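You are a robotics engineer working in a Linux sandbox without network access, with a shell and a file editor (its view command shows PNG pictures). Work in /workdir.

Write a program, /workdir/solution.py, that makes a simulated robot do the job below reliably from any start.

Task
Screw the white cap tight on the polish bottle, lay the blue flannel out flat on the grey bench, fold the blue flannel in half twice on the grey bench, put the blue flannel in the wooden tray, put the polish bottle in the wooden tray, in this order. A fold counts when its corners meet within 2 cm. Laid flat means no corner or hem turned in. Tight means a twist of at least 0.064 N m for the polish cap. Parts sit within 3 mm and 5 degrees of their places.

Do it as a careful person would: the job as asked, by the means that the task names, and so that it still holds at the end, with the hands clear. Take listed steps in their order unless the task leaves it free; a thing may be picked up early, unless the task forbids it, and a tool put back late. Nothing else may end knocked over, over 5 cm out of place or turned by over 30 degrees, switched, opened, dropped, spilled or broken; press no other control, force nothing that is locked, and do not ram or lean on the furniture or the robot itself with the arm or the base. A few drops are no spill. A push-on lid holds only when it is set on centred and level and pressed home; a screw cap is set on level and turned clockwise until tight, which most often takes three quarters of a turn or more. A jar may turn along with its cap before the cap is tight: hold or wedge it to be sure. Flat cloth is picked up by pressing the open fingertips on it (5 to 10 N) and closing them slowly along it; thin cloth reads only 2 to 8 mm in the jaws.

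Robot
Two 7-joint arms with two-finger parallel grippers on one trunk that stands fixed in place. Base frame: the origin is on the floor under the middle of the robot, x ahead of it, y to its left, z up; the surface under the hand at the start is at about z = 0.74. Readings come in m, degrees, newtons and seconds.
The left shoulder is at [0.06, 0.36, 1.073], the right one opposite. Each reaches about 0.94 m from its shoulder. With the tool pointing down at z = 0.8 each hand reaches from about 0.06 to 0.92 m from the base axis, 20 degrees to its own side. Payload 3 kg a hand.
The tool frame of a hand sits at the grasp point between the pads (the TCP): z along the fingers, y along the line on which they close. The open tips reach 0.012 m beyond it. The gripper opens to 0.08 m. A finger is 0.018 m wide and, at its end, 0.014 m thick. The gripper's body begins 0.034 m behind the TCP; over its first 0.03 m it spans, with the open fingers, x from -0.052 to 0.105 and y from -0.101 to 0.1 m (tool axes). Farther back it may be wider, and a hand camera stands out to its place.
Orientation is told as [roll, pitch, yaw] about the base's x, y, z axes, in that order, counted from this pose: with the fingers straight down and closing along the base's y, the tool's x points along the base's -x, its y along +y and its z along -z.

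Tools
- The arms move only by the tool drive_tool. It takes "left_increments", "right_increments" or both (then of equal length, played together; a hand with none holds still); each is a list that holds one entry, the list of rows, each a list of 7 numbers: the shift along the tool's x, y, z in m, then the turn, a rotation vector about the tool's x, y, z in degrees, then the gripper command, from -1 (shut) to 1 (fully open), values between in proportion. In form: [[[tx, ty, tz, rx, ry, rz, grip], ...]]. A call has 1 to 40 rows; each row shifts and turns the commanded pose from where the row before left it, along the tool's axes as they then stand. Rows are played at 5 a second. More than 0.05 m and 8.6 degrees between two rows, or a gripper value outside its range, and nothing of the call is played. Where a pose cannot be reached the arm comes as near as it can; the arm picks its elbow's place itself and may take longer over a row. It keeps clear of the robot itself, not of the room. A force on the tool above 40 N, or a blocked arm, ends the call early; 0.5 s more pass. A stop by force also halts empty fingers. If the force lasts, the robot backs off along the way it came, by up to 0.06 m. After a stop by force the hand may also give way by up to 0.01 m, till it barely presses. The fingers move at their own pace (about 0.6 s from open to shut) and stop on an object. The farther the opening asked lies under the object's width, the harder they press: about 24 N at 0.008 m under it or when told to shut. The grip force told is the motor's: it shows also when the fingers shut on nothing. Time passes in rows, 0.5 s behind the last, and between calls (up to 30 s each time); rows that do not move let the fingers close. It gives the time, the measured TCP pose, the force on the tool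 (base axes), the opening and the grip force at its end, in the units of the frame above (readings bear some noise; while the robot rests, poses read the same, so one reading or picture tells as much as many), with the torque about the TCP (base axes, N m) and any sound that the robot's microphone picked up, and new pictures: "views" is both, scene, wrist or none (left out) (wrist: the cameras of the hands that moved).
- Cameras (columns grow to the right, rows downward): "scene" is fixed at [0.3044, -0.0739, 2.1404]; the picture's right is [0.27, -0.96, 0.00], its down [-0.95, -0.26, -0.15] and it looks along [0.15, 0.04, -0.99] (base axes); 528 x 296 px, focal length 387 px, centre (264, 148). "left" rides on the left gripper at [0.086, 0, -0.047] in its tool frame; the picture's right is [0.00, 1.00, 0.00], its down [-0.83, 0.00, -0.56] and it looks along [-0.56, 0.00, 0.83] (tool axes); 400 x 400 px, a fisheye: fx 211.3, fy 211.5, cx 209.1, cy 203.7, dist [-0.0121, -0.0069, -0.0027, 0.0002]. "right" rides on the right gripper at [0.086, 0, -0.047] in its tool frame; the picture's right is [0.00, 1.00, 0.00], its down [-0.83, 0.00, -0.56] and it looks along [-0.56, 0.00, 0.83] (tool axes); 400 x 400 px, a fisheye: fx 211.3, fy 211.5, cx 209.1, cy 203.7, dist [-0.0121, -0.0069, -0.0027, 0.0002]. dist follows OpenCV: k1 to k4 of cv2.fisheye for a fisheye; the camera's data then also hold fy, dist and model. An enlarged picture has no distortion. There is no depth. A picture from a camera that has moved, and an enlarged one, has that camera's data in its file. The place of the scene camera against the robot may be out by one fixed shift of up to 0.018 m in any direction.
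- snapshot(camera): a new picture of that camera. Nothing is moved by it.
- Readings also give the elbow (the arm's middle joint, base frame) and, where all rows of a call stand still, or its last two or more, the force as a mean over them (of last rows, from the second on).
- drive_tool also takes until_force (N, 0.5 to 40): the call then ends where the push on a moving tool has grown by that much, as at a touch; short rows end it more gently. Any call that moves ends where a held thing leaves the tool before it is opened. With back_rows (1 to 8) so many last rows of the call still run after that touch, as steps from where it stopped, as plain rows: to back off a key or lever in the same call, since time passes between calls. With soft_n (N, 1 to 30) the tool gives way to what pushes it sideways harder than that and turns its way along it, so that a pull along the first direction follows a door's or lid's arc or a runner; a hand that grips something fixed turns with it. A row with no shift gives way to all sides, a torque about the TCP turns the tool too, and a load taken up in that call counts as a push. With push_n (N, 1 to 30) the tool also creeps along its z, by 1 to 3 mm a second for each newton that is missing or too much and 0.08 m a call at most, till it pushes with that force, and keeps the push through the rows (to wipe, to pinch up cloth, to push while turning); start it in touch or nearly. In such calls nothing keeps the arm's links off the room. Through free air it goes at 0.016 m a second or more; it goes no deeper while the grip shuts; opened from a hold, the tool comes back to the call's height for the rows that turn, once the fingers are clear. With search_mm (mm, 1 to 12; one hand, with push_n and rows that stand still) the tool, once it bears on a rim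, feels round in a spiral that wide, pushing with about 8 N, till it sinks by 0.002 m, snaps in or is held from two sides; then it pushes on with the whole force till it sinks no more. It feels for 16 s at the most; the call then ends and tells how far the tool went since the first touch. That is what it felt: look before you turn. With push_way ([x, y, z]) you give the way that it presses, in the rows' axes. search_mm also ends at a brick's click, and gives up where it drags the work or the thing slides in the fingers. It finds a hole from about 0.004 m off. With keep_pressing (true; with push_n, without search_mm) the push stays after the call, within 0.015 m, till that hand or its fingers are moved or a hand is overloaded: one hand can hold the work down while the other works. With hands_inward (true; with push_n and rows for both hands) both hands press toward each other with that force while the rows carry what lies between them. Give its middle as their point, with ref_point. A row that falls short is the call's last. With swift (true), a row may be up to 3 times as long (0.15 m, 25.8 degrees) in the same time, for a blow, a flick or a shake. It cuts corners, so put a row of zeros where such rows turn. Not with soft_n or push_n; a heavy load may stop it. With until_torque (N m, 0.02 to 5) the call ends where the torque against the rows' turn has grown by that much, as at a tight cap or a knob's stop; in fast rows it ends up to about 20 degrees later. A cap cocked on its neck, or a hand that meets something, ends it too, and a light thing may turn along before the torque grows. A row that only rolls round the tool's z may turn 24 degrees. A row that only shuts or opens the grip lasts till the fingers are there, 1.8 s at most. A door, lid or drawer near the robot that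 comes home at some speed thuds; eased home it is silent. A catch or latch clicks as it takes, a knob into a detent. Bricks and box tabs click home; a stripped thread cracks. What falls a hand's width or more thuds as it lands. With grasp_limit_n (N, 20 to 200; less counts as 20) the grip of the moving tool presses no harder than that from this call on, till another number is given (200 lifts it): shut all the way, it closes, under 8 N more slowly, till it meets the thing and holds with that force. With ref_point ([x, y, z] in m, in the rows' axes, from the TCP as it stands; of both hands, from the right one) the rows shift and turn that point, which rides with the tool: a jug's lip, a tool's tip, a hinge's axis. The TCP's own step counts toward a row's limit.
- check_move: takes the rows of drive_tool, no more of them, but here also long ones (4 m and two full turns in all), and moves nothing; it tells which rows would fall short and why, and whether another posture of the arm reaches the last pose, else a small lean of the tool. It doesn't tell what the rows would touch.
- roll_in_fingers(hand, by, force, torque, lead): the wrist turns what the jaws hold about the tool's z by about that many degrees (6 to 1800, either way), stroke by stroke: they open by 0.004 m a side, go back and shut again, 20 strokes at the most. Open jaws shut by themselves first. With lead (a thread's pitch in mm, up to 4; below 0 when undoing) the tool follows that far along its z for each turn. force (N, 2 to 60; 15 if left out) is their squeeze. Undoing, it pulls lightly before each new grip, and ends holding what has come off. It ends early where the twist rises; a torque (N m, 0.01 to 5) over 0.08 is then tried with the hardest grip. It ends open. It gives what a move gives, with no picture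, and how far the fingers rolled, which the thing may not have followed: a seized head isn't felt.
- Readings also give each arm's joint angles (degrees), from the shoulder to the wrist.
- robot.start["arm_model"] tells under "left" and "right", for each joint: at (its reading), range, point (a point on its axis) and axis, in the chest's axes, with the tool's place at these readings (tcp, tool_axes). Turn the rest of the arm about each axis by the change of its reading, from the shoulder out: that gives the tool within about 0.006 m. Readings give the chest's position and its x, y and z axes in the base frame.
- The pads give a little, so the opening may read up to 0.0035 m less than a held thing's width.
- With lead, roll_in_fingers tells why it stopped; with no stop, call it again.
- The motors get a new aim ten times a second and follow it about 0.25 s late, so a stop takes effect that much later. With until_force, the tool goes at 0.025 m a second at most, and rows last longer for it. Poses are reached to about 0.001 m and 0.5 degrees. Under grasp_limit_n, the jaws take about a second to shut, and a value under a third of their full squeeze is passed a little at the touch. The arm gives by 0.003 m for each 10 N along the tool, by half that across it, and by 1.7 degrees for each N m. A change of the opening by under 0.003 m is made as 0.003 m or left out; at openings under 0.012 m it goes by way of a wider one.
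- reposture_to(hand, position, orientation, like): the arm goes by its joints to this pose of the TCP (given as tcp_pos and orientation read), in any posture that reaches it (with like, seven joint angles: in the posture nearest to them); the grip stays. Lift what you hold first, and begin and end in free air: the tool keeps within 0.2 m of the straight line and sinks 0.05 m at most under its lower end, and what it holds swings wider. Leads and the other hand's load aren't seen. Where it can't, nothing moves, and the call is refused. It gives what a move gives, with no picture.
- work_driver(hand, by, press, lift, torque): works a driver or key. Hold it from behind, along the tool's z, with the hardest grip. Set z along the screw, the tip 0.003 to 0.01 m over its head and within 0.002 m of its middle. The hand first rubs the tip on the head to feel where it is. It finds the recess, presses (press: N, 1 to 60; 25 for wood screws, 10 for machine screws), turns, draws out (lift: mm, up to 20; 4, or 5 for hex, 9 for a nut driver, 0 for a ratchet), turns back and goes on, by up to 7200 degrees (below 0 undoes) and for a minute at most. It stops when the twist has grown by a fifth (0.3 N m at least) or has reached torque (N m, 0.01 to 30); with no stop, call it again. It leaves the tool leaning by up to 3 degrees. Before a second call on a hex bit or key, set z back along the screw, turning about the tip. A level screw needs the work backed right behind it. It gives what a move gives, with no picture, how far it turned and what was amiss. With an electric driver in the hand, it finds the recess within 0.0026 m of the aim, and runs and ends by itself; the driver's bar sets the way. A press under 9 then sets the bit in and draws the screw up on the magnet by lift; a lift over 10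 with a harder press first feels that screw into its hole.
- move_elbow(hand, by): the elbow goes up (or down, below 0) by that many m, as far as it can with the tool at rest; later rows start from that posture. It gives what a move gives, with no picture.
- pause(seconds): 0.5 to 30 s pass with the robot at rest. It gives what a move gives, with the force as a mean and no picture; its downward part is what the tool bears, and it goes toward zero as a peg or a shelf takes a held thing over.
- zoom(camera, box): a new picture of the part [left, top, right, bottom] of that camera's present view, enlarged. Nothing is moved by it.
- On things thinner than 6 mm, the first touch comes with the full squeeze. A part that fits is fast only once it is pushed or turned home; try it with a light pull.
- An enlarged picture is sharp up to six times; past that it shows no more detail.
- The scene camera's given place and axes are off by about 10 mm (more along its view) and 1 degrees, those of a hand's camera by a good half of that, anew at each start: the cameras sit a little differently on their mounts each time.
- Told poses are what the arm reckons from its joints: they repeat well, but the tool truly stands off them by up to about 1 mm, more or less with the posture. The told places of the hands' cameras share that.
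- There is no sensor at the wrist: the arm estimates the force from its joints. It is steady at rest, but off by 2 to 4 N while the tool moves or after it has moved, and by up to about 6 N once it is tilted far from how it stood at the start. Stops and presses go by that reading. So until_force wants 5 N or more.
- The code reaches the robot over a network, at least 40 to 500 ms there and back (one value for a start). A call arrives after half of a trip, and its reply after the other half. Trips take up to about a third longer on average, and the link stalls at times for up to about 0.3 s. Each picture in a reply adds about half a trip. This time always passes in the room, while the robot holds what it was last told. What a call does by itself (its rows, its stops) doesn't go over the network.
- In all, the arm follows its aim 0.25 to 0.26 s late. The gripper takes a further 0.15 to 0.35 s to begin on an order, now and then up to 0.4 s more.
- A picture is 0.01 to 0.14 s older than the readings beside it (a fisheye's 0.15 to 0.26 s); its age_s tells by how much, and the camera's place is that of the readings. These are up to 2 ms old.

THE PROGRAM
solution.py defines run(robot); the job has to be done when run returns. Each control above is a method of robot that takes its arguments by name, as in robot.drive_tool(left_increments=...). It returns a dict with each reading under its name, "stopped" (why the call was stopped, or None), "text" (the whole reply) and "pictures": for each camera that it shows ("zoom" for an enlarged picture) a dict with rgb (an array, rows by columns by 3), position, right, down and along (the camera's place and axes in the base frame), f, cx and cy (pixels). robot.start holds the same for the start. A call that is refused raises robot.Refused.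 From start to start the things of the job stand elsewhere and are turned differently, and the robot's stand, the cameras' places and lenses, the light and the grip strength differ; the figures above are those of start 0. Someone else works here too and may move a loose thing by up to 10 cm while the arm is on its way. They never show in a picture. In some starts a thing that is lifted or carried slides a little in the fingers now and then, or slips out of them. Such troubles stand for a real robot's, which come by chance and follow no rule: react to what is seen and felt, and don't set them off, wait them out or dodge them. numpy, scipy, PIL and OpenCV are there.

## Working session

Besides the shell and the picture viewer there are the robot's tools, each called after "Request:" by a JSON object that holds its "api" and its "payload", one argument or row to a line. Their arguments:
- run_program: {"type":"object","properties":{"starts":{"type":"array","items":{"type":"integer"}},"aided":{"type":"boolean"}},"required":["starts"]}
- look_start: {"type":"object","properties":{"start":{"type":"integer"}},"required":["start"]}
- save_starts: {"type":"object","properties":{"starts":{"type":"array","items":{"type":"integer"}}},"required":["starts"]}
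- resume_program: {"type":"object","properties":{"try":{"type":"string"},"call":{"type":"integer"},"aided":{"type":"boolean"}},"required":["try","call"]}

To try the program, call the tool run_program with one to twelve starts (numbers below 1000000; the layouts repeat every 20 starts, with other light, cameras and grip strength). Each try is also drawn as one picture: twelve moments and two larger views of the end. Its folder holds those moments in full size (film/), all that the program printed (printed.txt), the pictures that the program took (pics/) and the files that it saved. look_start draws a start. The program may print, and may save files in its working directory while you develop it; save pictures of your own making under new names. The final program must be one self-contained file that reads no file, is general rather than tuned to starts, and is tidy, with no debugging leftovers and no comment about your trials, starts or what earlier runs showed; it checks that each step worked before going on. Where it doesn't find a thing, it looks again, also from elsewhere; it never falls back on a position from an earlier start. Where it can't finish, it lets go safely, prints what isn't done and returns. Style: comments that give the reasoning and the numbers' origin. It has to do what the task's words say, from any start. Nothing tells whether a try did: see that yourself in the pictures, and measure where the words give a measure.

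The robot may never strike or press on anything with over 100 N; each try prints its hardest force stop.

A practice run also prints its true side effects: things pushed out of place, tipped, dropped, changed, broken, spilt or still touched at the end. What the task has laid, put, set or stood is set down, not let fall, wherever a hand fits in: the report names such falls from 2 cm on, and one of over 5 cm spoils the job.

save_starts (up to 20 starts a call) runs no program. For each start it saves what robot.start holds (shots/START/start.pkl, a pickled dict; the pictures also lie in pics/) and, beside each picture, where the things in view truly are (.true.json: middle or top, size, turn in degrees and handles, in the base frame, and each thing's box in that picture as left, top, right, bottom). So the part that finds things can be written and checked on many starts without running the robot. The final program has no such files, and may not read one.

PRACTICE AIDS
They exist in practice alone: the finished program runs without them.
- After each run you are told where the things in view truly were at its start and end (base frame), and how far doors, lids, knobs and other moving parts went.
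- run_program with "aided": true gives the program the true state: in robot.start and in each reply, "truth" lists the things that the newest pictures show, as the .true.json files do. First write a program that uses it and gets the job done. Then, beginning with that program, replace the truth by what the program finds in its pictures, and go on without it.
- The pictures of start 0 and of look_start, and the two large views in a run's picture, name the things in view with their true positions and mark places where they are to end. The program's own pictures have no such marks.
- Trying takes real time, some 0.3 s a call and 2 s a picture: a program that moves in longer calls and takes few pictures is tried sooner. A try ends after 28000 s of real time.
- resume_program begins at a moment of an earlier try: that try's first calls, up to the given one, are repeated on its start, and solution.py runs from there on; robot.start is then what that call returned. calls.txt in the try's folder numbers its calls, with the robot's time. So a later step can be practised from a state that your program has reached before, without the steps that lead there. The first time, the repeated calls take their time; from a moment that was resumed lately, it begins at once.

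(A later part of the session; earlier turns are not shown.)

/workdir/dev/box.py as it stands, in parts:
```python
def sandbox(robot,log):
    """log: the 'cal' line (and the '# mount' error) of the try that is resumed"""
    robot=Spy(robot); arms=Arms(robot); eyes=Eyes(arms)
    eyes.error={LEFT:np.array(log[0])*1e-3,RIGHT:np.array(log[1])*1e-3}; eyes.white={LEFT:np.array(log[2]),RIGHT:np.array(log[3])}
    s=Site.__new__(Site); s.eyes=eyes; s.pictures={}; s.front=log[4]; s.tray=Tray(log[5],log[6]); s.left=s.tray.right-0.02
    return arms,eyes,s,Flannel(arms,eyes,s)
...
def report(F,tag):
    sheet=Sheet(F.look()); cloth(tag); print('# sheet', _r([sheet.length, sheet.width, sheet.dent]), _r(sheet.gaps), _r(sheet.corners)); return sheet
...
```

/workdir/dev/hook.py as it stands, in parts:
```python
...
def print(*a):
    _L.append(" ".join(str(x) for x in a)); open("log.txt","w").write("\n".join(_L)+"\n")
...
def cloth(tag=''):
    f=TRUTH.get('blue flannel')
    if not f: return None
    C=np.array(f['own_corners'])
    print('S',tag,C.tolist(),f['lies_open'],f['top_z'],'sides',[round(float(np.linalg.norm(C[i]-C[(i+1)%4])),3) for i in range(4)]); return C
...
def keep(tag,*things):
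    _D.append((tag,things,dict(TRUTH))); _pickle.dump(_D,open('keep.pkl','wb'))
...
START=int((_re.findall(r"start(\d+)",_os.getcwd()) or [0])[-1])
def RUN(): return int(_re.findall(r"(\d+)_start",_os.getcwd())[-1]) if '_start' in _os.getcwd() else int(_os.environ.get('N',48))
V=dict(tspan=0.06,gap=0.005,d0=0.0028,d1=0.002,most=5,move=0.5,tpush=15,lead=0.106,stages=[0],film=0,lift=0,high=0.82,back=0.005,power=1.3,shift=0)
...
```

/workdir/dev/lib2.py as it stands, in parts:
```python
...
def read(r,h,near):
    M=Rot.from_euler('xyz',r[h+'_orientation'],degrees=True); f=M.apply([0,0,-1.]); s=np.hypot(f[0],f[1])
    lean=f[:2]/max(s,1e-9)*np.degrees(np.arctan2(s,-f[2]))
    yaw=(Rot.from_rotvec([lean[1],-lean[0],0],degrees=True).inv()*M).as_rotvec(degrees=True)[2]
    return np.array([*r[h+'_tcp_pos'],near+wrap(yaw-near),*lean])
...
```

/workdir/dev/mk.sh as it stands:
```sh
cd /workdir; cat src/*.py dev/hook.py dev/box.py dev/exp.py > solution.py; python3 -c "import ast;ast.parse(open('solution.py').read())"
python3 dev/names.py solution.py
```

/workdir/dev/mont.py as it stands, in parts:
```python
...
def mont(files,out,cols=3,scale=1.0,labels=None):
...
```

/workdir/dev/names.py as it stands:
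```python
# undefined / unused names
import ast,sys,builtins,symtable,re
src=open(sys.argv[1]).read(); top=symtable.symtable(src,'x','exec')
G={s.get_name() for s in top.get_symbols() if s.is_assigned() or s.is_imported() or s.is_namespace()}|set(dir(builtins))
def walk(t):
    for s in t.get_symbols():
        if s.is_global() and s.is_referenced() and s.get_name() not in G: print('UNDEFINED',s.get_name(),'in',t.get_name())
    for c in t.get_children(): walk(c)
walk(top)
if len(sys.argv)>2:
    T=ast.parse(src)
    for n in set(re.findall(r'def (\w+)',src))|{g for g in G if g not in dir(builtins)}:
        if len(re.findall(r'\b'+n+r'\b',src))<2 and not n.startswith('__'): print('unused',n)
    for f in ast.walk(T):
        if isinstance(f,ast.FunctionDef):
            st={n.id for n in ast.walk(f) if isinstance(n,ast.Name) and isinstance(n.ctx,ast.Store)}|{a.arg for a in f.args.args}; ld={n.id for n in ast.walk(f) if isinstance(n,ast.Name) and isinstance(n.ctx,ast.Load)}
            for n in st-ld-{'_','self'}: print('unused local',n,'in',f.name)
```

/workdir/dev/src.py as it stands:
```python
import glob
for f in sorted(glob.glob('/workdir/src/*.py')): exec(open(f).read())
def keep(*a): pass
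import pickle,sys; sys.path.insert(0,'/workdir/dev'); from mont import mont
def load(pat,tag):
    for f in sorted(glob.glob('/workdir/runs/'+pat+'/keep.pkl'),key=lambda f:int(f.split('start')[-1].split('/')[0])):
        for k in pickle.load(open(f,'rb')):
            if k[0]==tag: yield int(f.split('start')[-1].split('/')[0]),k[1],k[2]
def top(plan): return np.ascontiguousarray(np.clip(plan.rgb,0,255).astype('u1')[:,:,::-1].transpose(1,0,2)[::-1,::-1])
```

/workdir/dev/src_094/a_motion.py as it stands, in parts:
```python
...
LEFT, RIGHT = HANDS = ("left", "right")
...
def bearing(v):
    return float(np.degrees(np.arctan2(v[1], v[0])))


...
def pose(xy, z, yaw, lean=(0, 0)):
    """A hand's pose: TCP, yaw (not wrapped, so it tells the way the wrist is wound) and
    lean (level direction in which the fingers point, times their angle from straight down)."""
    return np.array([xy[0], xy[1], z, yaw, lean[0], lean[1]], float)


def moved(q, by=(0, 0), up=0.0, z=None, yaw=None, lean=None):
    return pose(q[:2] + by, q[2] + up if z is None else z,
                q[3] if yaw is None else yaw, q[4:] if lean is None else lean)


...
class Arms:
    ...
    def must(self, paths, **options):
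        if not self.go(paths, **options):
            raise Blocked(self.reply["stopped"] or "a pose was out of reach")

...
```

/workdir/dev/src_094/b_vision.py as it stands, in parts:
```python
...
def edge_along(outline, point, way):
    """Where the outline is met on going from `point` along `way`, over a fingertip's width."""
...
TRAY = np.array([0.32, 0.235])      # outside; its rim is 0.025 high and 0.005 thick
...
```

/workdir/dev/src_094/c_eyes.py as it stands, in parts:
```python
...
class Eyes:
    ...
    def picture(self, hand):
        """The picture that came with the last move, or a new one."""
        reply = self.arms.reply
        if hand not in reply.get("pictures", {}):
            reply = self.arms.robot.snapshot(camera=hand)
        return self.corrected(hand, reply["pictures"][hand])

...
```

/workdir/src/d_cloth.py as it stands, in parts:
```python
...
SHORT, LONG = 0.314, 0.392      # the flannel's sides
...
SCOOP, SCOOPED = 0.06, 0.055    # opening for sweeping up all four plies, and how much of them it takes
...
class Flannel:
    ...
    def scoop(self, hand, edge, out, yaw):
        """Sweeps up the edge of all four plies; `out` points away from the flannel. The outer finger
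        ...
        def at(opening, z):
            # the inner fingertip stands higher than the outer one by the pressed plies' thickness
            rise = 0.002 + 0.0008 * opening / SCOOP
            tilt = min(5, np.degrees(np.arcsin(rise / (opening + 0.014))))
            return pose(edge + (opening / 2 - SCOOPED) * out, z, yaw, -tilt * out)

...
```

```bash
cd /workdir; for r in 088 089 090 091 092 093 094; do grep -h '# variant' runs/${r}_*/log.txt; python3 dev/st.py "$r*" 'slid|scoop|down|tray|carry|arc' 'outside' | cut -c1-170; done; python3 dev/st.py '087*' 'slid|scoop|tray' | cut -c1-150; grep -n -A45 'def draw_in' dev/src_094/d_cloth.py
```

```text
# variant {'tspan': 0.048, 'd0': 0.0054, 'd1': 0.0012, 'most': 5, 'move': 0, 'tpush': 8, 'stages': [0.048, 0.04, 0.03, 0.02, 0.01, 0], 'film': 1}
== 088_start1027
 slid    0.26 top18 z3,11,15,1 (-3,-5) (-4,-3) (0,-3) at (650,-366) MAX 14 w79.4
 scoop   0.25 top34 z3,17,13,1 (-3,-5) (-2,-2) (-9,16) at (653,-371) MAX 24 w2.2
  FAILED not all plies are in the jaws
# variant {'tspan': 0.06, 'd0': 0.0028, 'd1': 0.002, 'most': 5, 'move': 0.5, 'tpush': 15, 'stages': [0.045, 0.03, 0.015, 0], 'film': 1}
== 089_start1027
 slid    0.26 top18 z3,11,15,1 (-3,-5) (-4,-3) (0,-3) at (650,-366) MAX 14 w79.4
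 scoop   0.21 top42 z3,11,15,1 (-3,-4) (-4,-3) (0,-2) at (649,-374) MAX 14 w9.7
 down    0.22 top48 z7,16,21,6 (-14,13) (-13,12) (-11,12) at (608,-112) MAX 22 w9.7
 tray    0.26 top27 z7,16,21,6 (-14,13) (-13,12) (-10,12) at (608,-112) MAX 21 w19.7
  # outside -0.011266265807661338 [[-0.134, 0.105], [-0.141, -0.103], [0.028, -0.098], [0.023, 0.101]]
# variant {'tspan': 0.06, 'd0': 0.0028, 'd1': 0.002, 'most': 5, 'move': 0, 'tpush': 15, 'stages': [0], 'film': 1}
== 090_start1027
 slid    0.26 top18 z3,11,15,1 (-3,-5) (-4,-3) (0,-3) at (650,-366) MAX 14 w79.4
 scoop   0.22 top42 z3,12,15,1 (-3,-5) (-2,-2) (-7,8) at (651,-348) MAX 18 w8.4
 down    0.22 top49 z8,19,21,6 (-4,-2) (-3,3) (-10,10) at (622,-113) MAX 20 w8.4
 tray    0.25 top30 z8,19,21,6 (-4,-2) (-3,3) (-10,10) at (622,-113) MAX 20 w20.3
  # outside -0.008051041226660838 [[-0.133, 0.084], [-0.119, -0.108], [0.043, -0.092], [0.021, 0.106]]
# variant {'lift': 1}
== 091_start1027
 slid    0.26 top18 z3,11,15,1 (-3,-5) (-4,-3) (0,-3) at (650,-366) MAX 14 w79.4
 scoop   0.22 top54 z3,12,15,1 (-3,-5) (-3,-3) (-1,0) at (663,-375) MAX 14 w5.4
 down    0.22 top55 z8,17,19,6 (-13,-3) (-4,-1) (-18,5) at (637,-115) MAX 22
 tray    0.25 top36 z8,18,19,6 (-13,-3) (-4,-1) (-18,6) at (637,-115) MAX 23 w20.3
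  # outside -0.004155652034329327 [[-0.137, 0.079], [-0.113, -0.116], [0.05, -0.087], [0.019, 0.1]]
# variant {'shift': -0.02}
== 092_start1027
 slid    0.26 top18 z3,11,15,1 (-3,-5) (-4,-3) (0,-3) at (650,-366) MAX 14 w79.4
 scoop   0.22 top50 z3,12,15,1 (-4,-5) (-4,-3) (-1,-3) at (652,-373) MAX 14 w6.2
 down    0.22 top58 z8,18,22,6 (-13,13) (-12,15) (-9,15) at (595,-109) MAX 23
 tray    0.26 top27 z8,18,22,6 (-13,13) (-12,15) (-9,15) at (595,-109) MAX 23 w20.3
  # outside -0.005565037662920699 [[-0.13, 0.111], [-0.157, -0.096], [0.015, -0.1], [0.021, 0.101]]
# variant {'lift': 2, 'arc': [(0.17, 0.865), (0.1, 0.86), (0.04, 0.83), (0.01, 0.8)], 'lead': 0.104}
== 093_start1027
 slid    0.26 top18 z3,11,15,1 (-3,-5) (-4,-3) (0,-3) at (650,-366) MAX 14 w79.4
 scoop   0.21 top47 z3,12,15,1 (-3,-5) (-4,-3) (0,-3) at (652,-372) MAX 14 w6.2
 down    0.22 top52 z8,17,21,6 (-6,0) (-5,2) (-5,5) at (608,-110) MAX 16
 tray    0.26 top22 z8,17,21,6 (-6,0) (-5,2) (-5,5) at (608,-110) MAX 16 w20.3
  # outside -0.013908597037479292 [[-0.135, 0.098], [-0.135, -0.1], [0.03, -0.1], [0.022, 0.096]]
# variant {'F2': 1, 'lift': 2, 'arc': [(0.15, 0.83), (0.08, 0.83), (0.03, 0.815), (0.008, 0.795)], 'lead': 0.09}
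== 094_start1027
 slid    0.26 top18 z3,11,15,1 (-3,-5) (-4,-3) (0,-3) at (650,-366) MAX 14 w79.4
 slid    0.26 top18 z3,11,15,1 (5,-3) (4,-3) (4,1) at (827,-296) MAX 14 w79.4
 scoop   0.23 top45 z3,10,14,1 (5,-3) (5,-5) (7,-2) at (834,-294) MAX 14 w3.5
  FAILED not all plies are in the jaws
== 087_start1020
  FAILED time limit
== 087_start1021
 slid    0.26 top16 z3,7,13,1 (2,-7) (2,-3) (1,2) at (683,-294) MAX 13 w80.0
 scoop   0.25 top38 z2,9,10,1 (2,-6) (2,-2) (-3,20) at (683,-289) MAX 27 w2.6
 tray    0.27 top30 z2,9,10,1 (2,-6) (2,-2) (-2,21) at (683,-289) MAX 28 w39.6
 slid    0.27 top30 z2,9,10,1 (2,-6) (2,-2) (-2,21) at (683,-289) MAX 28
 scoop   0.26 top41 z2,9,11,1 (3,-6) (3,-2) (-10,28) at (683,-282) MAX 37 w7.8
 tray    0.27 top41 z7,12,17,6 (1,-4) (1,-1) (-8,35) at (663,-66) MAX 41 w80.0
== 087_start1022
 slid    0.26 top16 z14,1,6,10 (8,-6) (2,0) (-2,-4) at (606,-270) MAX 15 w79.5
 scoop   0.25 top40 z16,1,6,15 (3,6) (1,-2) (-3,-6) at (607,-265) MAX 17 w2.2
 tray    0.25 top26 z16,1,5,15 (2,5) (0,-2) (-4,-6) at (608,-265) MAX 16 w39.5
 slid    0.25 top26 z16,1,5,15 (2,5) (0,-2) (-4,-6) at (608,-265) MAX 16
 scoop   0.23 top53 z15,1,6,15 (-1,10) (1,-2) (-3,-6) at (608,-256) MAX 18 w6.2
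 tray    0.26 top23 z20,6,11,20 (0,9) (2,-5) (-4,-4) at (614,0) MAX 19 w29.4
== 087_start1023
 slid    0.26 top17 z2,5,9,1 (-4,-5) (-2,-6) (3,-4) at (608,-264) MAX 9 w79.9
 scoop   0.25 top34 z3,6,11,1 (-3,-5) (-2,-5) (-4,11) at (609,-264) MAX 17 w2.2
 tray    0.26 top20 z3,6,11,1 (-3,-5) (-2,-6) (-3,10) at (610,-279) MAX 17 w40.0
 slid    0.25 top20 z3,6,11,1 (-4,-5) (-2,-6) (-2,10) at (600,-263) MAX 17 w79.9
 scoop   0.23 top44 z3,6,11,1 (-4,-5) (-2,-5) (-2,12) at (600,-255) MAX 18 w7.6
 tray    0.26 top24 z9,12,17,6 (-6,0) (-5,0) (-5,16) at (590,4) MAX 20 w79.9
== 087_start1024
 slid    0.26 top20 z3,4,12,1 (2,-4) (3,-10) (5,-7) at (685,-328) MAX 13 w79.9
 scoop   0.25 top39 z3,4,13,1 (2,-5) (3,-10) (6,0) at (685,-321) MAX 13 w10.4
 tray    0.26 top34 z8,10,17,6 (2,-3) (4,-4) (18,17) at (669,-90) MAX 27 w20.4
== 087_start1026
  FAILED the flannel is not laid flat
== 087_start1027
 slid    0.26 top18 z3,11,15,1 (-3,-5) (-4,-3) (0,-3) at (650,-366) MAX 14 w79.4
 scoop   0.25 top38 z3,16,12,1 (-3,-4) (-3,-1) (-7,12) at (652,-366) MAX 18 w2.2
 tray    0.25 top20 z3,16,12,1 (-3,-4) (-3,-1) (-7,12) at (652,-366) MAX 18 w40.5
 slid    0.25 top20 z3,16,12,1 (-3,-4) (-3,-1) (-7,12) at (652,-366) MAX 18
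 scoop   0.23 top44 z3,16,12,1 (-3,-4) (-2,-1) (-8,14) at (651,-359) MAX 20 w7.3
 tray    0.26 top25 z8,22,17,6 (-7,-1) (-6,4) (-14,17) at (610,-104) MAX 24 w20.3
== 087_start1028
  FAILED time limit
== 087_start1029
 slid    0.26 top29 z2,4,12,1 (2,-8) (2,-8) (3,-5) at (761,-295) MAX 12 w79.7
 scoop   0.24 top39 z2,4,12,1 (2,-8) (1,-7) (3,0) at (761,-289) MAX 12 w11.2
 tray    0.27 top28 z8,9,17,6 (3,-6) (4,-4) (12,16) at (765,-54) MAX 25 w30.4
== 087_start1031
  FAILED time limit
== 087_start1033
 slid    0.26 top18 z3,8,11,1 (-7,-4) (-6,-5) (-3,-5) at (622,-281) MAX 11 w80.0
 scoop   0.24 top40 z4,8,12,1 (-7,-4) (-6,-5) (-4,-4) at (621,-269) MAX 12 w9.3
 tray    0.26 top22 z9,13,16,6 (-8,1) (-8,2) (-6,1) at (602,-17) MAX 11 w29.6
== 087_start1036
  251 fold_two:1324 t598+1.9(10) l[0.63, -0.275, 0.764][6, -20, -94] w80 (row 5: the arm is stretched; short by 0.007 m and 0.0 degrees)
  FAILED time limit
605:    def draw_in(self, sheet, along):
606-        """Scoops up the side of the first fold, which faces the tray, and draws the flannel over the rim by it."""
607-        arms, tray = self.arms, self.site.tray
608-        left = sheet.left
609-        edge = edge_along(sheet.outline, sheet.middle + V['shift'] * sheet.ahead, left)
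610-        # past the middle, so that the trailing corners do not stay on the rim
611-        end = pose(tray.at(along + V['shift'], V['lead'] - V['tspan'] + V['gap']), 0.776, bearing(tray.along))
612-        hand = RIGHT if in_reach(RIGHT, pose(edge, BENCH + TIPS, 0)) and reaching(RIGHT, end, 15) is not None else LEFT
613-        arms.park(OTHER[hand])
614-        self.scoop(hand, edge, left, bearing(sheet.ahead))
615-        if arms.width[hand] < 0.004:        # four plies read over 0.007
616-            arms.must({hand: [moved(arms.pose[hand], up=-0.015)] + [(None, V['tspan'])] * 3})
617-            raise Failed("not all plies are in the jaws")
618-        tail = LONG / 2 - V['tspan'] + V['gap']
619-        if V['lift'] == 2:
620-            stages = [[moved(arms.pose[hand], 0.01 * left, z=0.82), moved(end, -V['arc'][0][0] * tray.across, z=V['arc'][0][1])]]
621-            stages += [[moved(end, -d * tray.across, z=z)] for d, z in V['arc'][1:]] + [[end]]
622-        elif V['lift']:
623-            top = RIM + TIPS + tail + 0.015
624-            stages = [[moved(arms.pose[hand], -0.04 * left, z=0.85), moved(arms.pose[hand], -0.06 * left, z=top)],
625-                      [moved(end, -(tail + V['back']) * tray.across, z=top)],
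626-                      [moved(end, -(tail + V['back']) * tray.across, z=FLOOR + TIPS + tail + 0.005)]]
627-            stages += [[moved(end, -(tail + V['back']) * (1 - k) * tray.across, z=max(end[2], FLOOR + TIPS + tail * (1 - k ** V['power'])))
628-                        for k in ks] for ks in ([0.15, 0.3, 0.45], [0.6, 0.8, 1])]
629-        else:
630-            # the hand stays high till the trailing edge is over the rim
631-            stages = [[moved(arms.pose[hand], 0.02 * left, z=V['high'])]] + [[moved(end, -d * tray.across, z=V['high'])] for d in (0.14, 0.08, 0.04, 0.015)]
632-            stages += [[moved(end, -0.006 * tray.across, z=0.805), end]]
633-        for stage in stages:
634-            arms.must({hand: stage}, step=0.012, look=True); cloth('way')
635-            keep('film', self.eyes.picture(hand))
636-        cloth('down')  # DEV
637-        arms.must({hand: [(None, 0.02)] * 3 + [moved(end, z=CLEAR)]}, step=0.015)
638-        self.middle = tray.at(along, 0)
639-
640-    def into_tray(self, sheet):
641-        """Lays the folded flannel across the tray's near end. Returns its outline there."""
642-        site = self.site
643-        site.look_at_tray()
644-        along = SHORT / 4 + 0.025 - TRAY[0] / 2
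645-        for _ in range(4):
646-            tray = site.tray
647-            try:
648-                if tray.outside(sheet.outline).min() > -0.015:
649-                    beside = tray.at(along, -TRAY[1] / 2 - 0.05 - LONG / 4)
650-                    self.spine += wrap(4 * (bearing(sheet.ahead) - self.spine)) / 4
```

```bash
cd /workdir; for r in 089 090 091 092 093; do echo == $r; grep -B1 '^S way\|^S scoop\|^S down' runs/${r}_*/log.txt | grep -v '^--' | cut -c1-135; done; cat dev/film.py; ls runs/089_start1027
```

```text
== 089
21 scoop:1341 t427+1.9(6) r[0.7, -0.222, 0.768][0, 0, 8] w9.7 F[2, 1, 2] q[14, 44, -2, 101, 2, 35, 3]  
S scoop [[0.646, -0.378, 0.743], [0.645, -0.377, 0.751], [0.649, -0.376, 0.755], [0.649, -0.374, 0.741]] 0.21 0.782 sides [0.008, 0.006
22 draw_in:1359 t434+6.9(29) r[0.649, 0.05, 0.775][0, 0, 11] w9.7 F[1, 1, 2] q[34, 53, 1, 82, -1, 45, 24]  
S down [[0.594, -0.099, 0.747], [0.595, -0.1, 0.756], [0.597, -0.1, 0.761], [0.608, -0.112, 0.746]] 0.22 0.788 sides [0.009, 0.005, 0.0
== 090
9 scoop:1341 t417+1.4(5) r[0.696, -0.19, 0.767][0, 1, 8] w8.4 F[1, 0, 1] q[17, 45, -2, 99, 2, 36, 6]  
S scoop [[0.648, -0.353, 0.743], [0.649, -0.35, 0.752], [0.644, -0.34, 0.755], [0.651, -0.348, 0.741]] 0.22 0.782 sides [0.01, 0.012, 0
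10 draw_in:1359 t423+6.2(26) r[0.65, 0.052, 0.776][0, 0, 11] w8.4 F[0, 1, 1] q[34, 53, 1, 82, -1, 45, 24]  
S down [[0.618, -0.115, 0.748], [0.619, -0.11, 0.759], [0.612, -0.103, 0.761], [0.622, -0.113, 0.746]] 0.22 0.789 sides [0.012, 0.01, 0
== 091
7 scoop:1341 t416+1.0(5) r[0.701, -0.22, 0.767][0, 0, 8] w5.4 F[2, 1, 0] q[14, 44, -2, 100, 2, 36, 2]  
S scoop [[0.66, -0.38, 0.743], [0.66, -0.378, 0.752], [0.662, -0.375, 0.755], [0.663, -0.375, 0.741]] 0.22 0.794 sides [0.009, 0.005, 0
8 draw_in:1371 t421+4.4(17) r[0.709, -0.279, 0.934][0, 0, 8] w5.4 F[1, 0, 1] q[10, 27, -3, 102, 2, 52, -2]  
S way [[0.662, -0.3, 0.748], [0.674, -0.315, 0.761], [0.649, -0.324, 0.775], [0.67, -0.277, 0.745]] 0.08 0.956 sides [0.023, 0.03, 0.06
9 draw_in:1371 t425+4.5(17) r[0.678, -0.093, 0.933][0, 0, 10] w5.4 F[1, 0, 0] q[22, 30, 2, 97, -1, 53, 13]  
S way [[0.631, -0.138, 0.753], [0.647, -0.138, 0.762], [0.62, -0.14, 0.775], [0.643, -0.126, 0.748]] 0.09 0.955 sides [0.018, 0.03, 0.0
10 draw_in:1371 t427+1.9(8) r[0.678, -0.093, 0.903][0, 0, 10] w5.4 F[1, 1, 2] q[22, 32, 1, 98, -1, 49, 13]  
S way [[0.632, -0.153, 0.741], [0.649, -0.157, 0.741], [0.621, -0.152, 0.748], [0.644, -0.127, 0.741]] 0.1 0.925 sides [0.017, 0.029, 0
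11 draw_in:1371 t430+3.1(14) r[0.665, -0.028, 0.848][0, 0, 11] w5.4 F[1, -1, 1] q[27, 40, 2, 94, -2, 46, 19]  
S way [[0.63, -0.152, 0.743], [0.649, -0.159, 0.741], [0.629, -0.161, 0.747], [0.644, -0.127, 0.741]] 0.18 0.868 sides [0.02, 0.021, 0.
12 draw_in:1371 t434+3.3(16) r[0.649, 0.05, 0.776][0, 0, 11] w5.4 F[0, 1, 1] q[33, 53, 2, 82, -3, 45, 26]  
S way [[0.624, -0.118, 0.748], [0.633, -0.116, 0.757], [0.619, -0.11, 0.759], [0.637, -0.115, 0.746]] 0.22 0.795 sides [0.013, 0.015, 0
S down [[0.624, -0.118, 0.748], [0.633, -0.116, 0.757], [0.619, -0.11, 0.759], [0.637, -0.115, 0.746]] 0.22 0.795 sides [0.013, 0.015, 
== 092
7 scoop:1341 t417+1.0(4) r[0.68, -0.224, 0.767][0, 0, 8] w6.2 F[1, 0, 1] q[14, 42, -1, 106, 1, 33, 4]  
S scoop [[0.648, -0.378, 0.743], [0.648, -0.376, 0.752], [0.651, -0.376, 0.755], [0.652, -0.373, 0.741]] 0.22 0.79 sides [0.009, 0.004,
8 draw_in:1371 t419+2.3(10) r[0.678, -0.205, 0.82][0, 0, 8] w6.2 F[1, 0, 0] q[15, 36, -1, 107, 1, 38, 6]  
S way [[0.628, -0.332, 0.743], [0.627, -0.33, 0.75], [0.631, -0.33, 0.755], [0.632, -0.328, 0.741]] 0.19 0.843 sides [0.007, 0.006, 0.0
9 draw_in:1371 t422+3.2(14) r[0.656, -0.09, 0.82][0, 0, 10] w6.2 F[1, 1, 0] q[24, 38, 1, 102, 0, 40, 14]  
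S way [[0.606, -0.221, 0.743], [0.605, -0.219, 0.751], [0.609, -0.219, 0.755], [0.61, -0.217, 0.741]] 0.19 0.843 sides [0.008, 0.006, 0
10 draw_in:1371 t424+2.3(11) r[0.645, -0.032, 0.821][0, 0, 11] w6.2 F[2, -1, 1] q[28, 40, 1, 99, -1, 41, 19]  
S way [[0.599, -0.17, 0.743], [0.598, -0.17, 0.748], [0.601, -0.172, 0.752], [0.611, -0.179, 0.741]] 0.21 0.843 sides [0.005, 0.005, 0.
11 draw_in:1371 t426+2.1(10) r[0.638, 0.008, 0.82][0, 0, 11] w6.2 F[1, 0, 1] q[31, 42, 2, 94, -2, 43, 23]  
S way [[0.586, -0.117, 0.75], [0.586, -0.114, 0.759], [0.59, -0.114, 0.763], [0.598, -0.125, 0.757]] 0.19 0.843 sides [0.009, 0.006, 0.
12 draw_in:1371 t428+1.9(8) r[0.634, 0.032, 0.82][0, 0, 11] w6.2 F[0, 0, 1] q[33, 44, 2, 92, -2, 44, 25]  
S way [[0.582, -0.097, 0.748], [0.583, -0.095, 0.758], [0.586, -0.095, 0.761], [0.595, -0.109, 0.746]] 0.2 0.842 sides [0.01, 0.004, 0.
13 draw_in:1371 t431+2.3(11) r[0.63, 0.047, 0.776][0, 0, 11] w6.2 F[1, -1, 2] q[34, 50, 2, 88, -2, 42, 26]  
S way [[0.582, -0.096, 0.748], [0.583, -0.094, 0.758], [0.586, -0.094, 0.762], [0.595, -0.109, 0.746]] 0.22 0.798 sides [0.01, 0.005, 0
S down [[0.582, -0.096, 0.748], [0.583, -0.094, 0.758], [0.586, -0.094, 0.762], [0.595, -0.109, 0.746]] 0.22 0.798 sides [0.01, 0.005, 
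== 093
7 scoop:1341 t416+0.9(4) r[0.7, -0.22, 0.768][0, 0, 8] w6.2 F[1, 1, 1] q[14, 44, -2, 100, 2, 36, 3]  
S scoop [[0.649, -0.377, 0.743], [0.648, -0.375, 0.752], [0.652, -0.375, 0.755], [0.652, -0.372, 0.741]] 0.21 0.787 sides [0.009, 0.005
8 draw_in:1374 t420+4.1(15) r[0.682, -0.119, 0.865][0, 0, 11] w6.2 F[1, -2, 1] q[22, 35, 0, 100, 1, 45, 10]  
S way [[0.618, -0.205, 0.743], [0.617, -0.204, 0.749], [0.621, -0.203, 0.755], [0.622, -0.201, 0.741]] 0.13 0.88 sides [0.006, 0.007, 0
9 draw_in:1374 t423+2.4(9) r[0.669, -0.05, 0.859][0, 0, 11] w6.2 F[1, 0, 0] q[27, 38, 0, 96, 0, 46, 17]  
S way [[0.62, -0.17, 0.742], [0.619, -0.17, 0.744], [0.62, -0.17, 0.75], [0.624, -0.167, 0.741]] 0.17 0.874 sides [0.002, 0.006, 0.01, 
10 draw_in:1374 t425+2.5(10) r[0.658, 0.009, 0.83][0, 0, 11] w6.2 F[0, 0, 0] q[31, 44, 1, 89, -1, 47, 21]  
S way [[0.603, -0.118, 0.748], [0.603, -0.116, 0.757], [0.603, -0.113, 0.761], [0.609, -0.119, 0.746]] 0.18 0.845 sides [0.009, 0.005, 
11 draw_in:1374 t427+2.1(10) r[0.653, 0.039, 0.8][0, 0, 10] w6.2 F[1, -1, 2] q[33, 49, 1, 85, -1, 45, 24]  
S way [[0.602, -0.11, 0.748], [0.602, -0.108, 0.757], [0.602, -0.105, 0.761], [0.607, -0.11, 0.746]] 0.2 0.816 sides [0.009, 0.005, 0.0
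12 draw_in:1374 t429+1.9(9) r[0.65, 0.049, 0.776][0, 0, 10] w6.2 F[1, -1, 3] q[34, 53, 1, 82, -1, 45, 25]  
S way [[0.602, -0.11, 0.748], [0.603, -0.108, 0.757], [0.603, -0.105, 0.761], [0.608, -0.11, 0.746]] 0.22 0.792 sides [0.009, 0.005, 0.
S down [[0.602, -0.11, 0.748], [0.603, -0.108, 0.757], [0.603, -0.105, 0.761], [0.608, -0.11, 0.746]] 0.22 0.792 sides [0.009, 0.005, 0
exec(open('/workdir/dev/src.py').read())
ims=[];L=[]
for pat in sys.argv[1].split(','):
  for s,(p,),T in load(pat,'film'):
    im=cv2.resize(np.clip(p['rgb'][:,:,::-1]*1.4,0,255).astype('u1'),(400,400),interpolation=cv2.INTER_AREA); ims.append(im); L.append(pat)
mont(ims,'/workdir/dev/m.png',4,1,L)
c001_right.jpg
c002_zoom.jpg
c003_right.jpg
c007_right.jpg
c008_zoom.jpg
c010_right.jpg
c011_zoom.jpg
c013_right.jpg
c014_zoom.jpg
c016_right.jpg
c017_zoom.jpg
c019_right.jpg
c020_zoom.jpg
c024_right.jpg
c025_zoom.jpg
calls.txt
film
film.png
keep.pkl
log.txt
pics
printed.txt
solution.py
```

```bash
cd /workdir; python3 - <<'E'
exec(open('/workdir/dev/src.py').read())
ims=[];L=[]
for pat in ('092*','093*'):
  for s,(p,),T in load(pat,'film'):
    im=cv2.resize(np.clip(p['rgb'][:,:,::-1]*1.3,0,255).astype('u1'),(480,480),interpolation=cv2.INTER_CUBIC); ims.append(im); L.append(pat)
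mont(ims,'/workdir/dev/m.png',4,1,L)
E
```

```text
(no output)
```

View /workdir/dev/m.png

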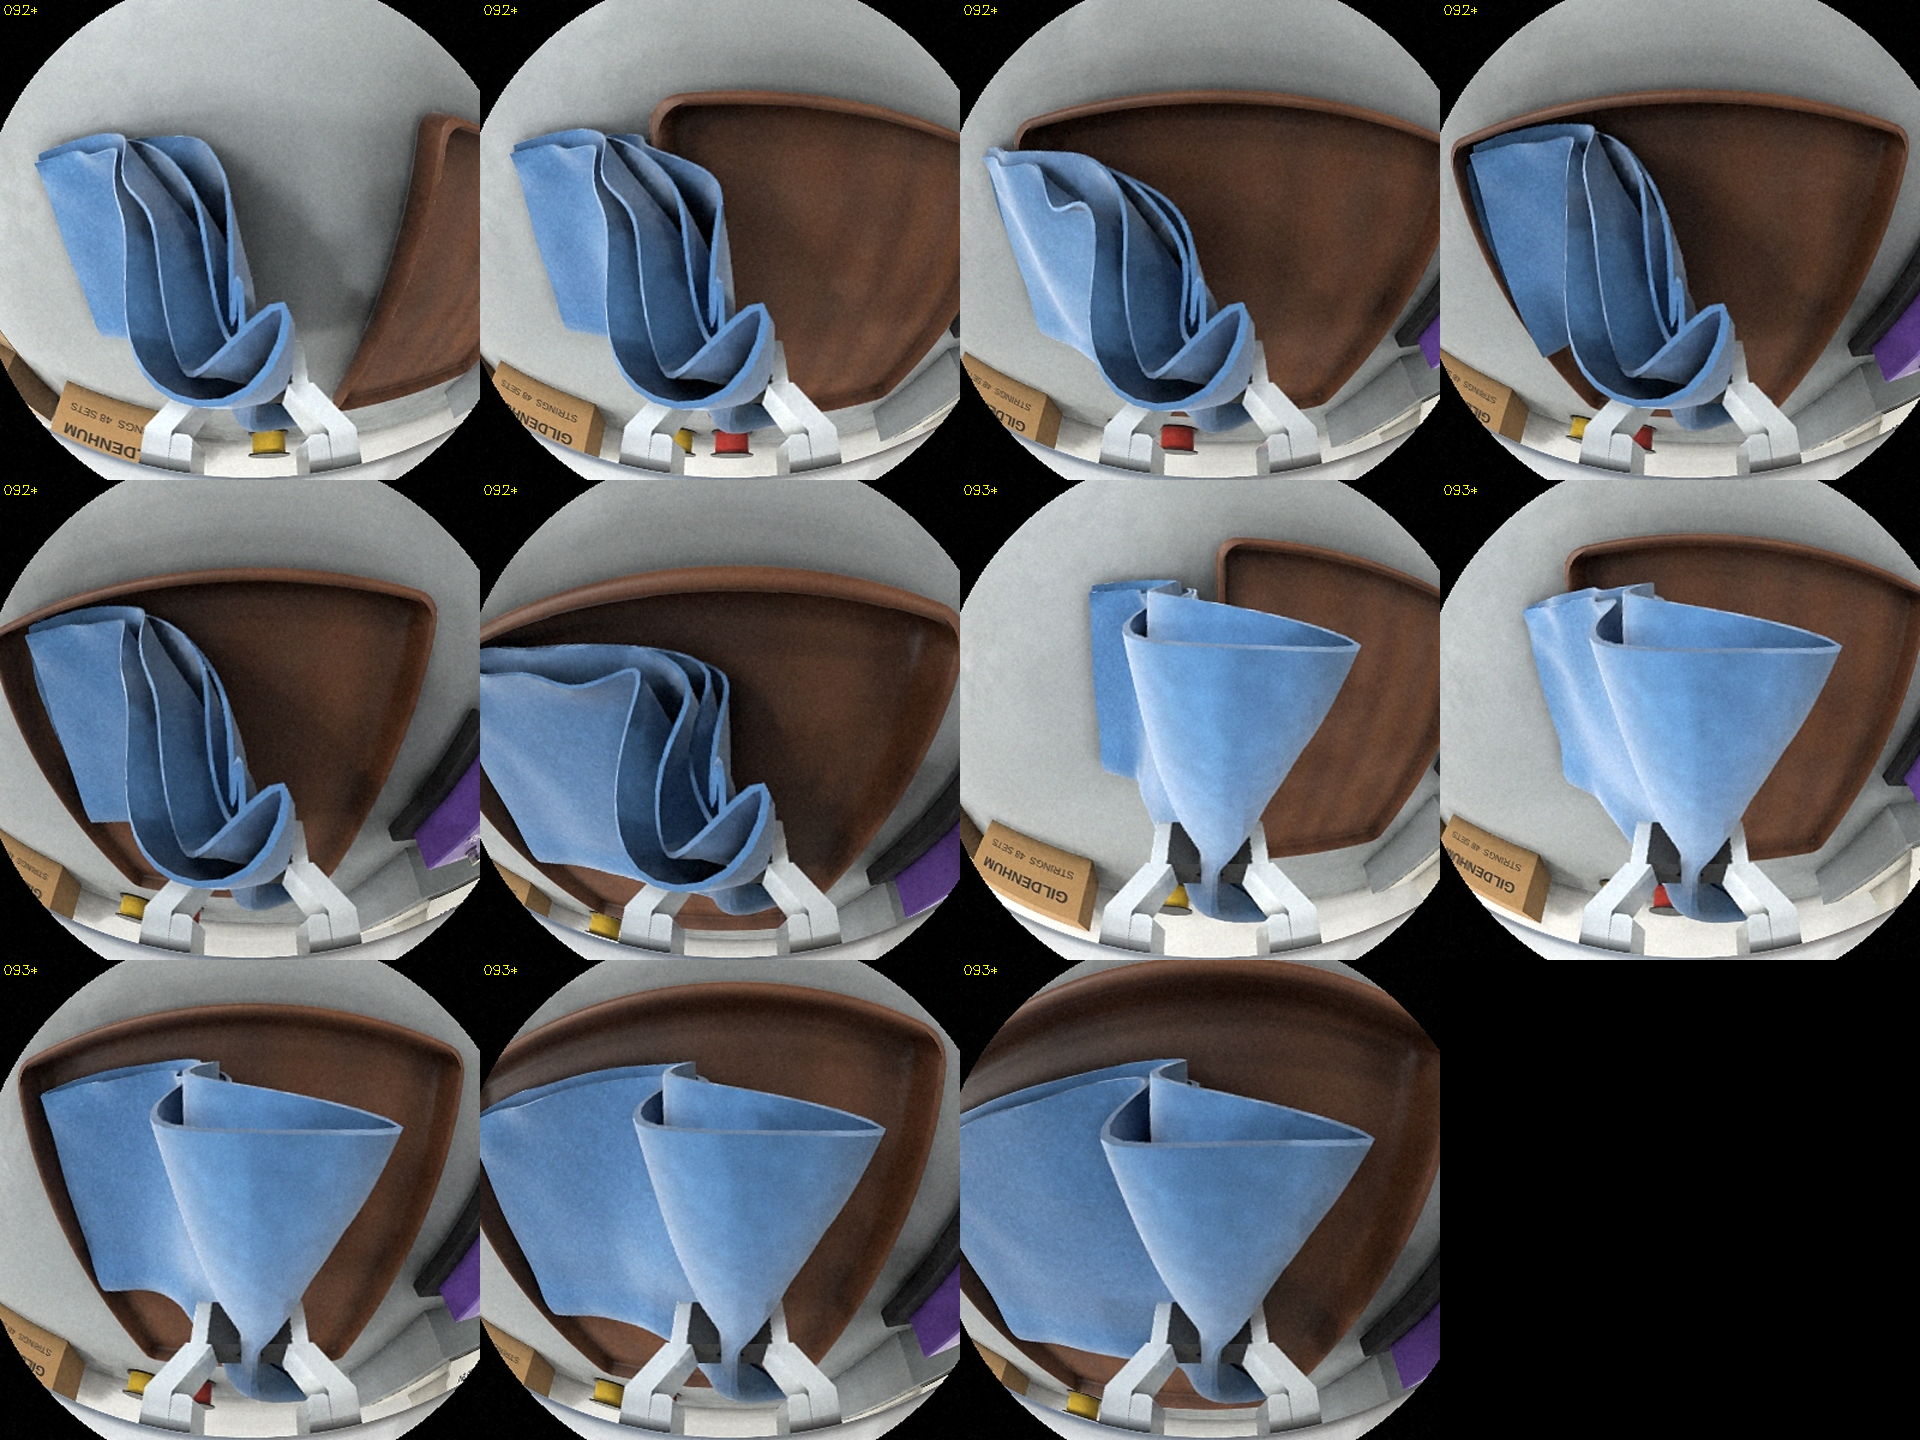

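```bash
cd /workdir; for r in 088 089 090 091 092 093 094; do stat -c '%y %n' runs/${r}_*/solution.py runs/${r}_*/log.txt runs/${r}_*/film.png; done; head -5 runs/093*/calls.txt; grep -n 'slid' -B3 -A3 runs/087_start1027/log.txt | cut -c1-150 | head -12; sed -n 1,3p runs/093*/log.txt | cut -c1-200; wc -l runs/093*/calls.txt;  cat runs/093*/printed.txt
```

```text
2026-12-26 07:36:39.118748262 +0000 runs/088_start1027/solution.py
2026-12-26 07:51:08.869995646 +0000 runs/088_start1027/log.txt
1970-01-01 00:00:00.000000000 +0000 runs/088_start1027/film.png
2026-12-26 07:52:50.012753449 +0000 runs/089_start1027/solution.py
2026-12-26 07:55:08.769898461 +0000 runs/089_start1027/log.txt
1970-01-01 00:00:00.000000000 +0000 runs/089_start1027/film.png
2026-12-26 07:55:50.282346288 +0000 runs/090_start1027/solution.py
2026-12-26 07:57:19.111226723 +0000 runs/090_start1027/log.txt
1970-01-01 00:00:00.000000000 +0000 runs/090_start1027/film.png
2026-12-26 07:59:09.207703740 +0000 runs/091_start1027/solution.py
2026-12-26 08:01:21.067761234 +0000 runs/091_start1027/log.txt
1970-01-01 00:00:00.000000000 +0000 runs/091_start1027/film.png
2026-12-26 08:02:02.161568456 +0000 runs/092_start1027/solution.py
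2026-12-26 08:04:04.438091475 +0000 runs/092_start1027/log.txt
1970-01-01 00:00:00.000000000 +0000 runs/092_start1027/film.png
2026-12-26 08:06:06.949053632 +0000 runs/093_start1027/solution.py
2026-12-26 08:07:57.415703414 +0000 runs/093_start1027/log.txt
1970-01-01 00:00:00.000000000 +0000 runs/093_start1027/film.png
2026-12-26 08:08:36.900603096 +0000 runs/094_start1027/solution.py
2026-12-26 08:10:16.721622523 +0000 runs/094_start1027/log.txt
1970-01-01 00:00:00.000000000 +0000 runs/094_start1027/film.png
1 2.4 s drive_tool
2 4.1 s drive_tool
3 6.5 s drive_tool
4 8.8 s drive_tool
5 11.0 s drive_tool
192-161 park:231 t363+4.0(4) r[0.382, -0.678, 0.998][0, 0, 1] w33.8 F[1, 0, 1] q[-1, -14, -44, 142, -13, 49, -36]  
193-162 survey:718 t367+4.7(9) l[0.724, 0.016, 1.116][0, 0, 0] w30.0 F[-1, -1, 0] q[13, 45, 29, 49, -20, 90, 35]  
194-163 park:231 t372+4.8(6) l[0.362, 0.62, 0.999][0, 0, 0] w30.0 F[0, -1, -1] q[-40, -20, -1, 151, 0, 49, -40]  
195:164 slide:1195 t377+4.6(5) r[0.431, -0.256, 0.881][0, 0, 91] w79.4 F[0, 0, 2] q[40, -6, -26, 159, -6, 27, -72]  
196-165 press:799 t379+2.2(2) r[0.431, -0.254, 0.77][0, 0, 91] w79.4 F[1, 0, 2] q[34, 18, -12, 155, 29, 8, -96]  
197-166 press:800 t382+2.8(9) r[0.432, -0.254, 0.756][0, 0, 91] w79.4 F[1, 0, 4] q[31, 21, -8, 154, 31, 6, -98] stopped in row 11 (right hand): the fo
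198:167 slide:1202 t390+8.6(51) r[0.592, -0.272, 0.756][0, 0, -169] w79.4 F[-2, 0, 4] q[-1, 33, 9, 126, -14, 21, -171]  
199:168 slide:1202 t393+3.0(17) r[0.709, -0.263, 0.756][0, 0, -169] w79.4 F[0, 0, 4] q[-1, 46, 10, 100, -13, 35, -174]  
200:169 slide:1204 t395+2.0(4) r[0.709, -0.263, 0.879][0, 0, -169] w79.4 F[2, 0, 1] q[-4, 33, 14, 103, -11, 46, -175]  
201-170 survey:718 t398+2.7(5) r[0.683, -0.263, 1.115][0, 0, -180] w79.4 F[1, 0, 0] q[-6, 14, 17, 95, -4, 72, -169]  
202:S slid [[0.647, -0.371, 0.743], [0.646, -0.369, 0.751], [0.65, -0.369, 0.755], [0.65, -0.366, 0.741]] 0.26 0.758 sides [0.008, 0.006, 0.014, 0.006
203-172 draw_in:1398 t405+6.7(8) r[0.696, -0.182, 0.82][-5, 0, 8] w47.5 F[2, 0, 1] q[20, 39, -4, 100, -3, 41, 11]  
# variant {'lift': 2, 'arc': [(0.17, 0.865), (0.1, 0.86), (0.04, 0.83), (0.01, 0.8)], 'lead': 0.104}
1 survey:714 t400+1.7(2) r[0.683, -0.26, 1.115][0, 0, -180] w79.4 F[1, 0, 0] q[-6, 14, 17, 95, -4, 72, -169]  
S slid [[0.647, -0.371, 0.743], [0.646, -0.369, 0.751], [0.65, -0.369, 0.755], [0.65, -0.366, 0.741]] 0.26 0.758 sides [0.008, 0.006, 0.014, 0.006]
186 runs/093_start1027/calls.txt
```

```bash
cd /workdir; cp -r src dev/src_095; cat > dev/exp.py <<'E'
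VAR={96:dict(span=0.079,arc='flat'),97:dict(span=0.079,arc='flat',along=0.025),98:dict(span=0.06,arc='flat',along=0.025)}
ARC=dict(flat=((0.2,0.82),(0.14,0.82),(0.08,0.82),(0.04,0.82),(0.015,0.82),(0.006,0.805)),
         arc=((0.17, 0.865), (0.10, 0.86), (0.04, 0.83), (0.01, 0.80)))
def trial(self,sheet,along):
    arms, tray = self.arms, self.site.tray
    edge = edge_along(sheet.outline, sheet.middle, sheet.left)
    end = pose(tray.at(along, LONG / 4 + 0.006 - SCOOPED), 0.776, bearing(tray.along))
    hand = RIGHT
    self.scoop(hand, edge, sheet.left, bearing(sheet.ahead))
    arc = [moved(end, -(short-(SCOOPED-0.055)*(short>0.05)) * tray.across, z=z) for short, z in ARC[V['arc']]]
    stages=[[moved(arms.pose[hand], 0.01 * sheet.left, z=0.82),arc[0]]]+[[q] for q in arc[1:-2]]+[arc[-2:]+[end]]
    for st in stages:
        arms.must({hand:st},step=0.012,look=True); cloth('way'); keep('film',self.eyes.picture(hand))
    cloth('down')
    arms.must({hand:[moved(end,-0.06*tray.across,z=0.97)]},step=0.02,look=True); cloth('hang'); keep('film',self.eyes.picture(hand))
def run(robot):
    global SCOOP,SCOOPED
    arms,eyes,site,F=sandbox(robot,globals().get('L%d'%START,L1027)); n=RUN()
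    tray=site.tray; along=SHORT/4+0.025-TRAY[0]/2
    F.middle,F.radius=tray.at(along,-TRAY[1]/2-0.05-LONG/4),0.15
    V.update(VAR[n]); print('# variant',VAR[n]); SCOOP=V['span']; SCOOPED=SCOOP-0.005
    try:
        sheet=report(F,'slid')
        trial(F,sheet,along+V.get('along',0))
    except Failed as e: print('FAILED',e)
L1027=([-3.8,0.7,8.4,-0.9,1.5,0.3],[-6.1,-0.7,9.6,-5.7,-2.8,2.5],[0.0046,-0.0122],[-0.0238,-0.0033],0.309,(0.715,0.011),10.72)
E
sh dev/mk.sh; sed -n 168,174p runs/093*/calls.txt; sed -n 168,174p runs/087_start1027/calls.txt
```

```text
168 393.4 s drive_tool
169 395.4 s drive_tool
170 398.1 s drive_tool
171 398.3 s zoom
172 400.0 s drive_tool
173 400.2 s zoom
174 406.7 s drive_tool
168 393.4 s drive_tool
169 395.4 s drive_tool
170 398.1 s drive_tool
171 398.3 s zoom
172 404.8 s drive_tool
173 406.1 s drive_tool
174 408.9 s drive_tool
```

Request:
{"api": "resume_program", "payload": {
  "try": "087_start1027",
  "call": 171,
  "aided": true
}}

```text
start 1027: the program ran to its end; ended at 434 s after 13 calls; force stops 0; side effects: care flannel is still touched; picture: runs/096_start1027/film.png
truly, at the start (base frame, m): polish bottle middle [0.481, -0.01, 0.792], turned -101.0 degrees; polish cap middle [0.36, 0.113, 0.748], turned 0.0 degrees; blue flannel middle [0.601, -0.403, 0.761], its own corners [[0.482, -0.393, 0.741], [0.585, -0.449, 0.741], [0.736, -0.438, 0.741], [0.574, -0.265, 0.741]], 28% lying open; grey bench top [0.745, 0.118, 0.74], turned -90.0 degrees; care tray top [0.717, 0.012, 0.745], turned -79.0 degrees; wooden tray middle [0.717, 0.012, 0.752], turned -79.0 degrees; black power plug middle [0.513, 0.188, 0.745], turned -170.0 degrees; white power plug middle [0.463, 0.181, 0.745], turned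 -168.0 degrees; black power lead middle [0.513, 0.34, 0.742]; white power lead middle [0.463, 0.29, 0.742]; orange patch plug middle [0.413, 0.222, 0.746], turned -160.0 degrees; wiring chart middle [0.884, 0.485, 0.948], turned -90.0 degrees; pedalboard middle [0.656, 0.485, 0.78], turned -90.0 degrees; orange patch lead middle [0.413, 0.325, 0.743]
truly, at the end (base frame, m): polish bottle middle [0.426, 0.065, 0.792], turned -49.0 degrees; polish cap middle [0.426, 0.065, 0.84], turned -147.0 degrees; blue flannel middle [0.663, -0.033, 0.899], its own corners [[0.597, -0.057, 0.804], [0.6, -0.065, 0.808], [0.599, -0.069, 0.828], [0.612, -0.039, 0.788]], 6% lying open; grey bench top [0.745, 0.118, 0.74], turned -90.0 degrees; care tray top [0.717, 0.012, 0.745], turned -79.0 degrees; wooden tray middle [0.717, 0.012, 0.752], turned -79.0 degrees; blue patch plug middle [0.363, 0.665, 0.746], turned -162.0 degrees; orange patch lead middle [0.413, 0.645, 0.743]; orange patch plug middle [0.413, 0.542, 0.746], turned -160.0 degrees; black power lead middle [0.463, 0.63, 0.742]; orange patch plug middle [0.413, 0.748, 0.746], turned -160.0 degrees; blue patch lead middle [0.363, 0.485, 0.743]; white power plug middle [0.513, 0.571, 0.745], turned -168.0 degrees; white power lead middle [0.513, 0.68, 0.742]; black power plug middle [0.463, 0.478, 0.745], turned -170.0 degrees; black power plug middle [0.463, 0.782, 0.745], turned -170.0 degrees
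```

```bash
cd /workdir; python3 dev/st.py "096*" 'slid|scoop|way|down|hang' 'outside' | cut -c1-170; grep -B1 'S hang' runs/096*/log.txt | cut -c1-150
```

```text
== 096_start1027
 slid    0.26 top18 z3,11,15,1 (-3,-5) (-4,-3) (0,-3) at (650,-366) MAX 14 w79.4
 scoop   0.21 top48 z3,14,14,1 (-3,-4) (-3,-2) (-3,6) at (645,-381) MAX 14 w6.2
 way     0.18 top99 z3,16,13,1 (-3,-4) (-3,-1) (-5,11) at (629,-269) MAX 18 w6.2
 way     0.19 top100 z3,17,12,1 (-3,-4) (-2,-1) (-6,13) at (624,-219) MAX 19 w6.2
 way     0.2 top100 z3,13,20,1 (-11,7) (-11,5) (-17,18) at (627,-178) MAX 31 w6.2
 way     0.19 top100 z26,47,39,8 (-10,3) (-10,11) (-18,25) at (616,-151) MAX 43 w6.2
 way     0.21 top56 z7,21,16,6 (-12,9) (-12,12) (-19,27) at (607,-122) MAX 34 w6.2
 down    0.21 top56 z7,21,16,6 (-12,9) (-12,12) (-19,27) at (607,-122) MAX 34
 hang    0.06 top249 z64,68,88,48 (-15,-17) (-11,-25) (-13,-29) at (611,-38) MAX 51 w6.2
13 trial:1831 t434+3.5(18) r[0.665, -0.029, 0.97][0, 0, 11] w6.2 F[0, 1, 1] q[28, 30, 1, 91, 0, 59, 18]  
S hang [[0.596, -0.055, 0.804], [0.6, -0.063, 0.808], [0.598, -0.067, 0.828], [0.611, -0.038, 0.788]] 0.06 0.989 sides [0.01, 0.02, 0.051, 0.028]
```

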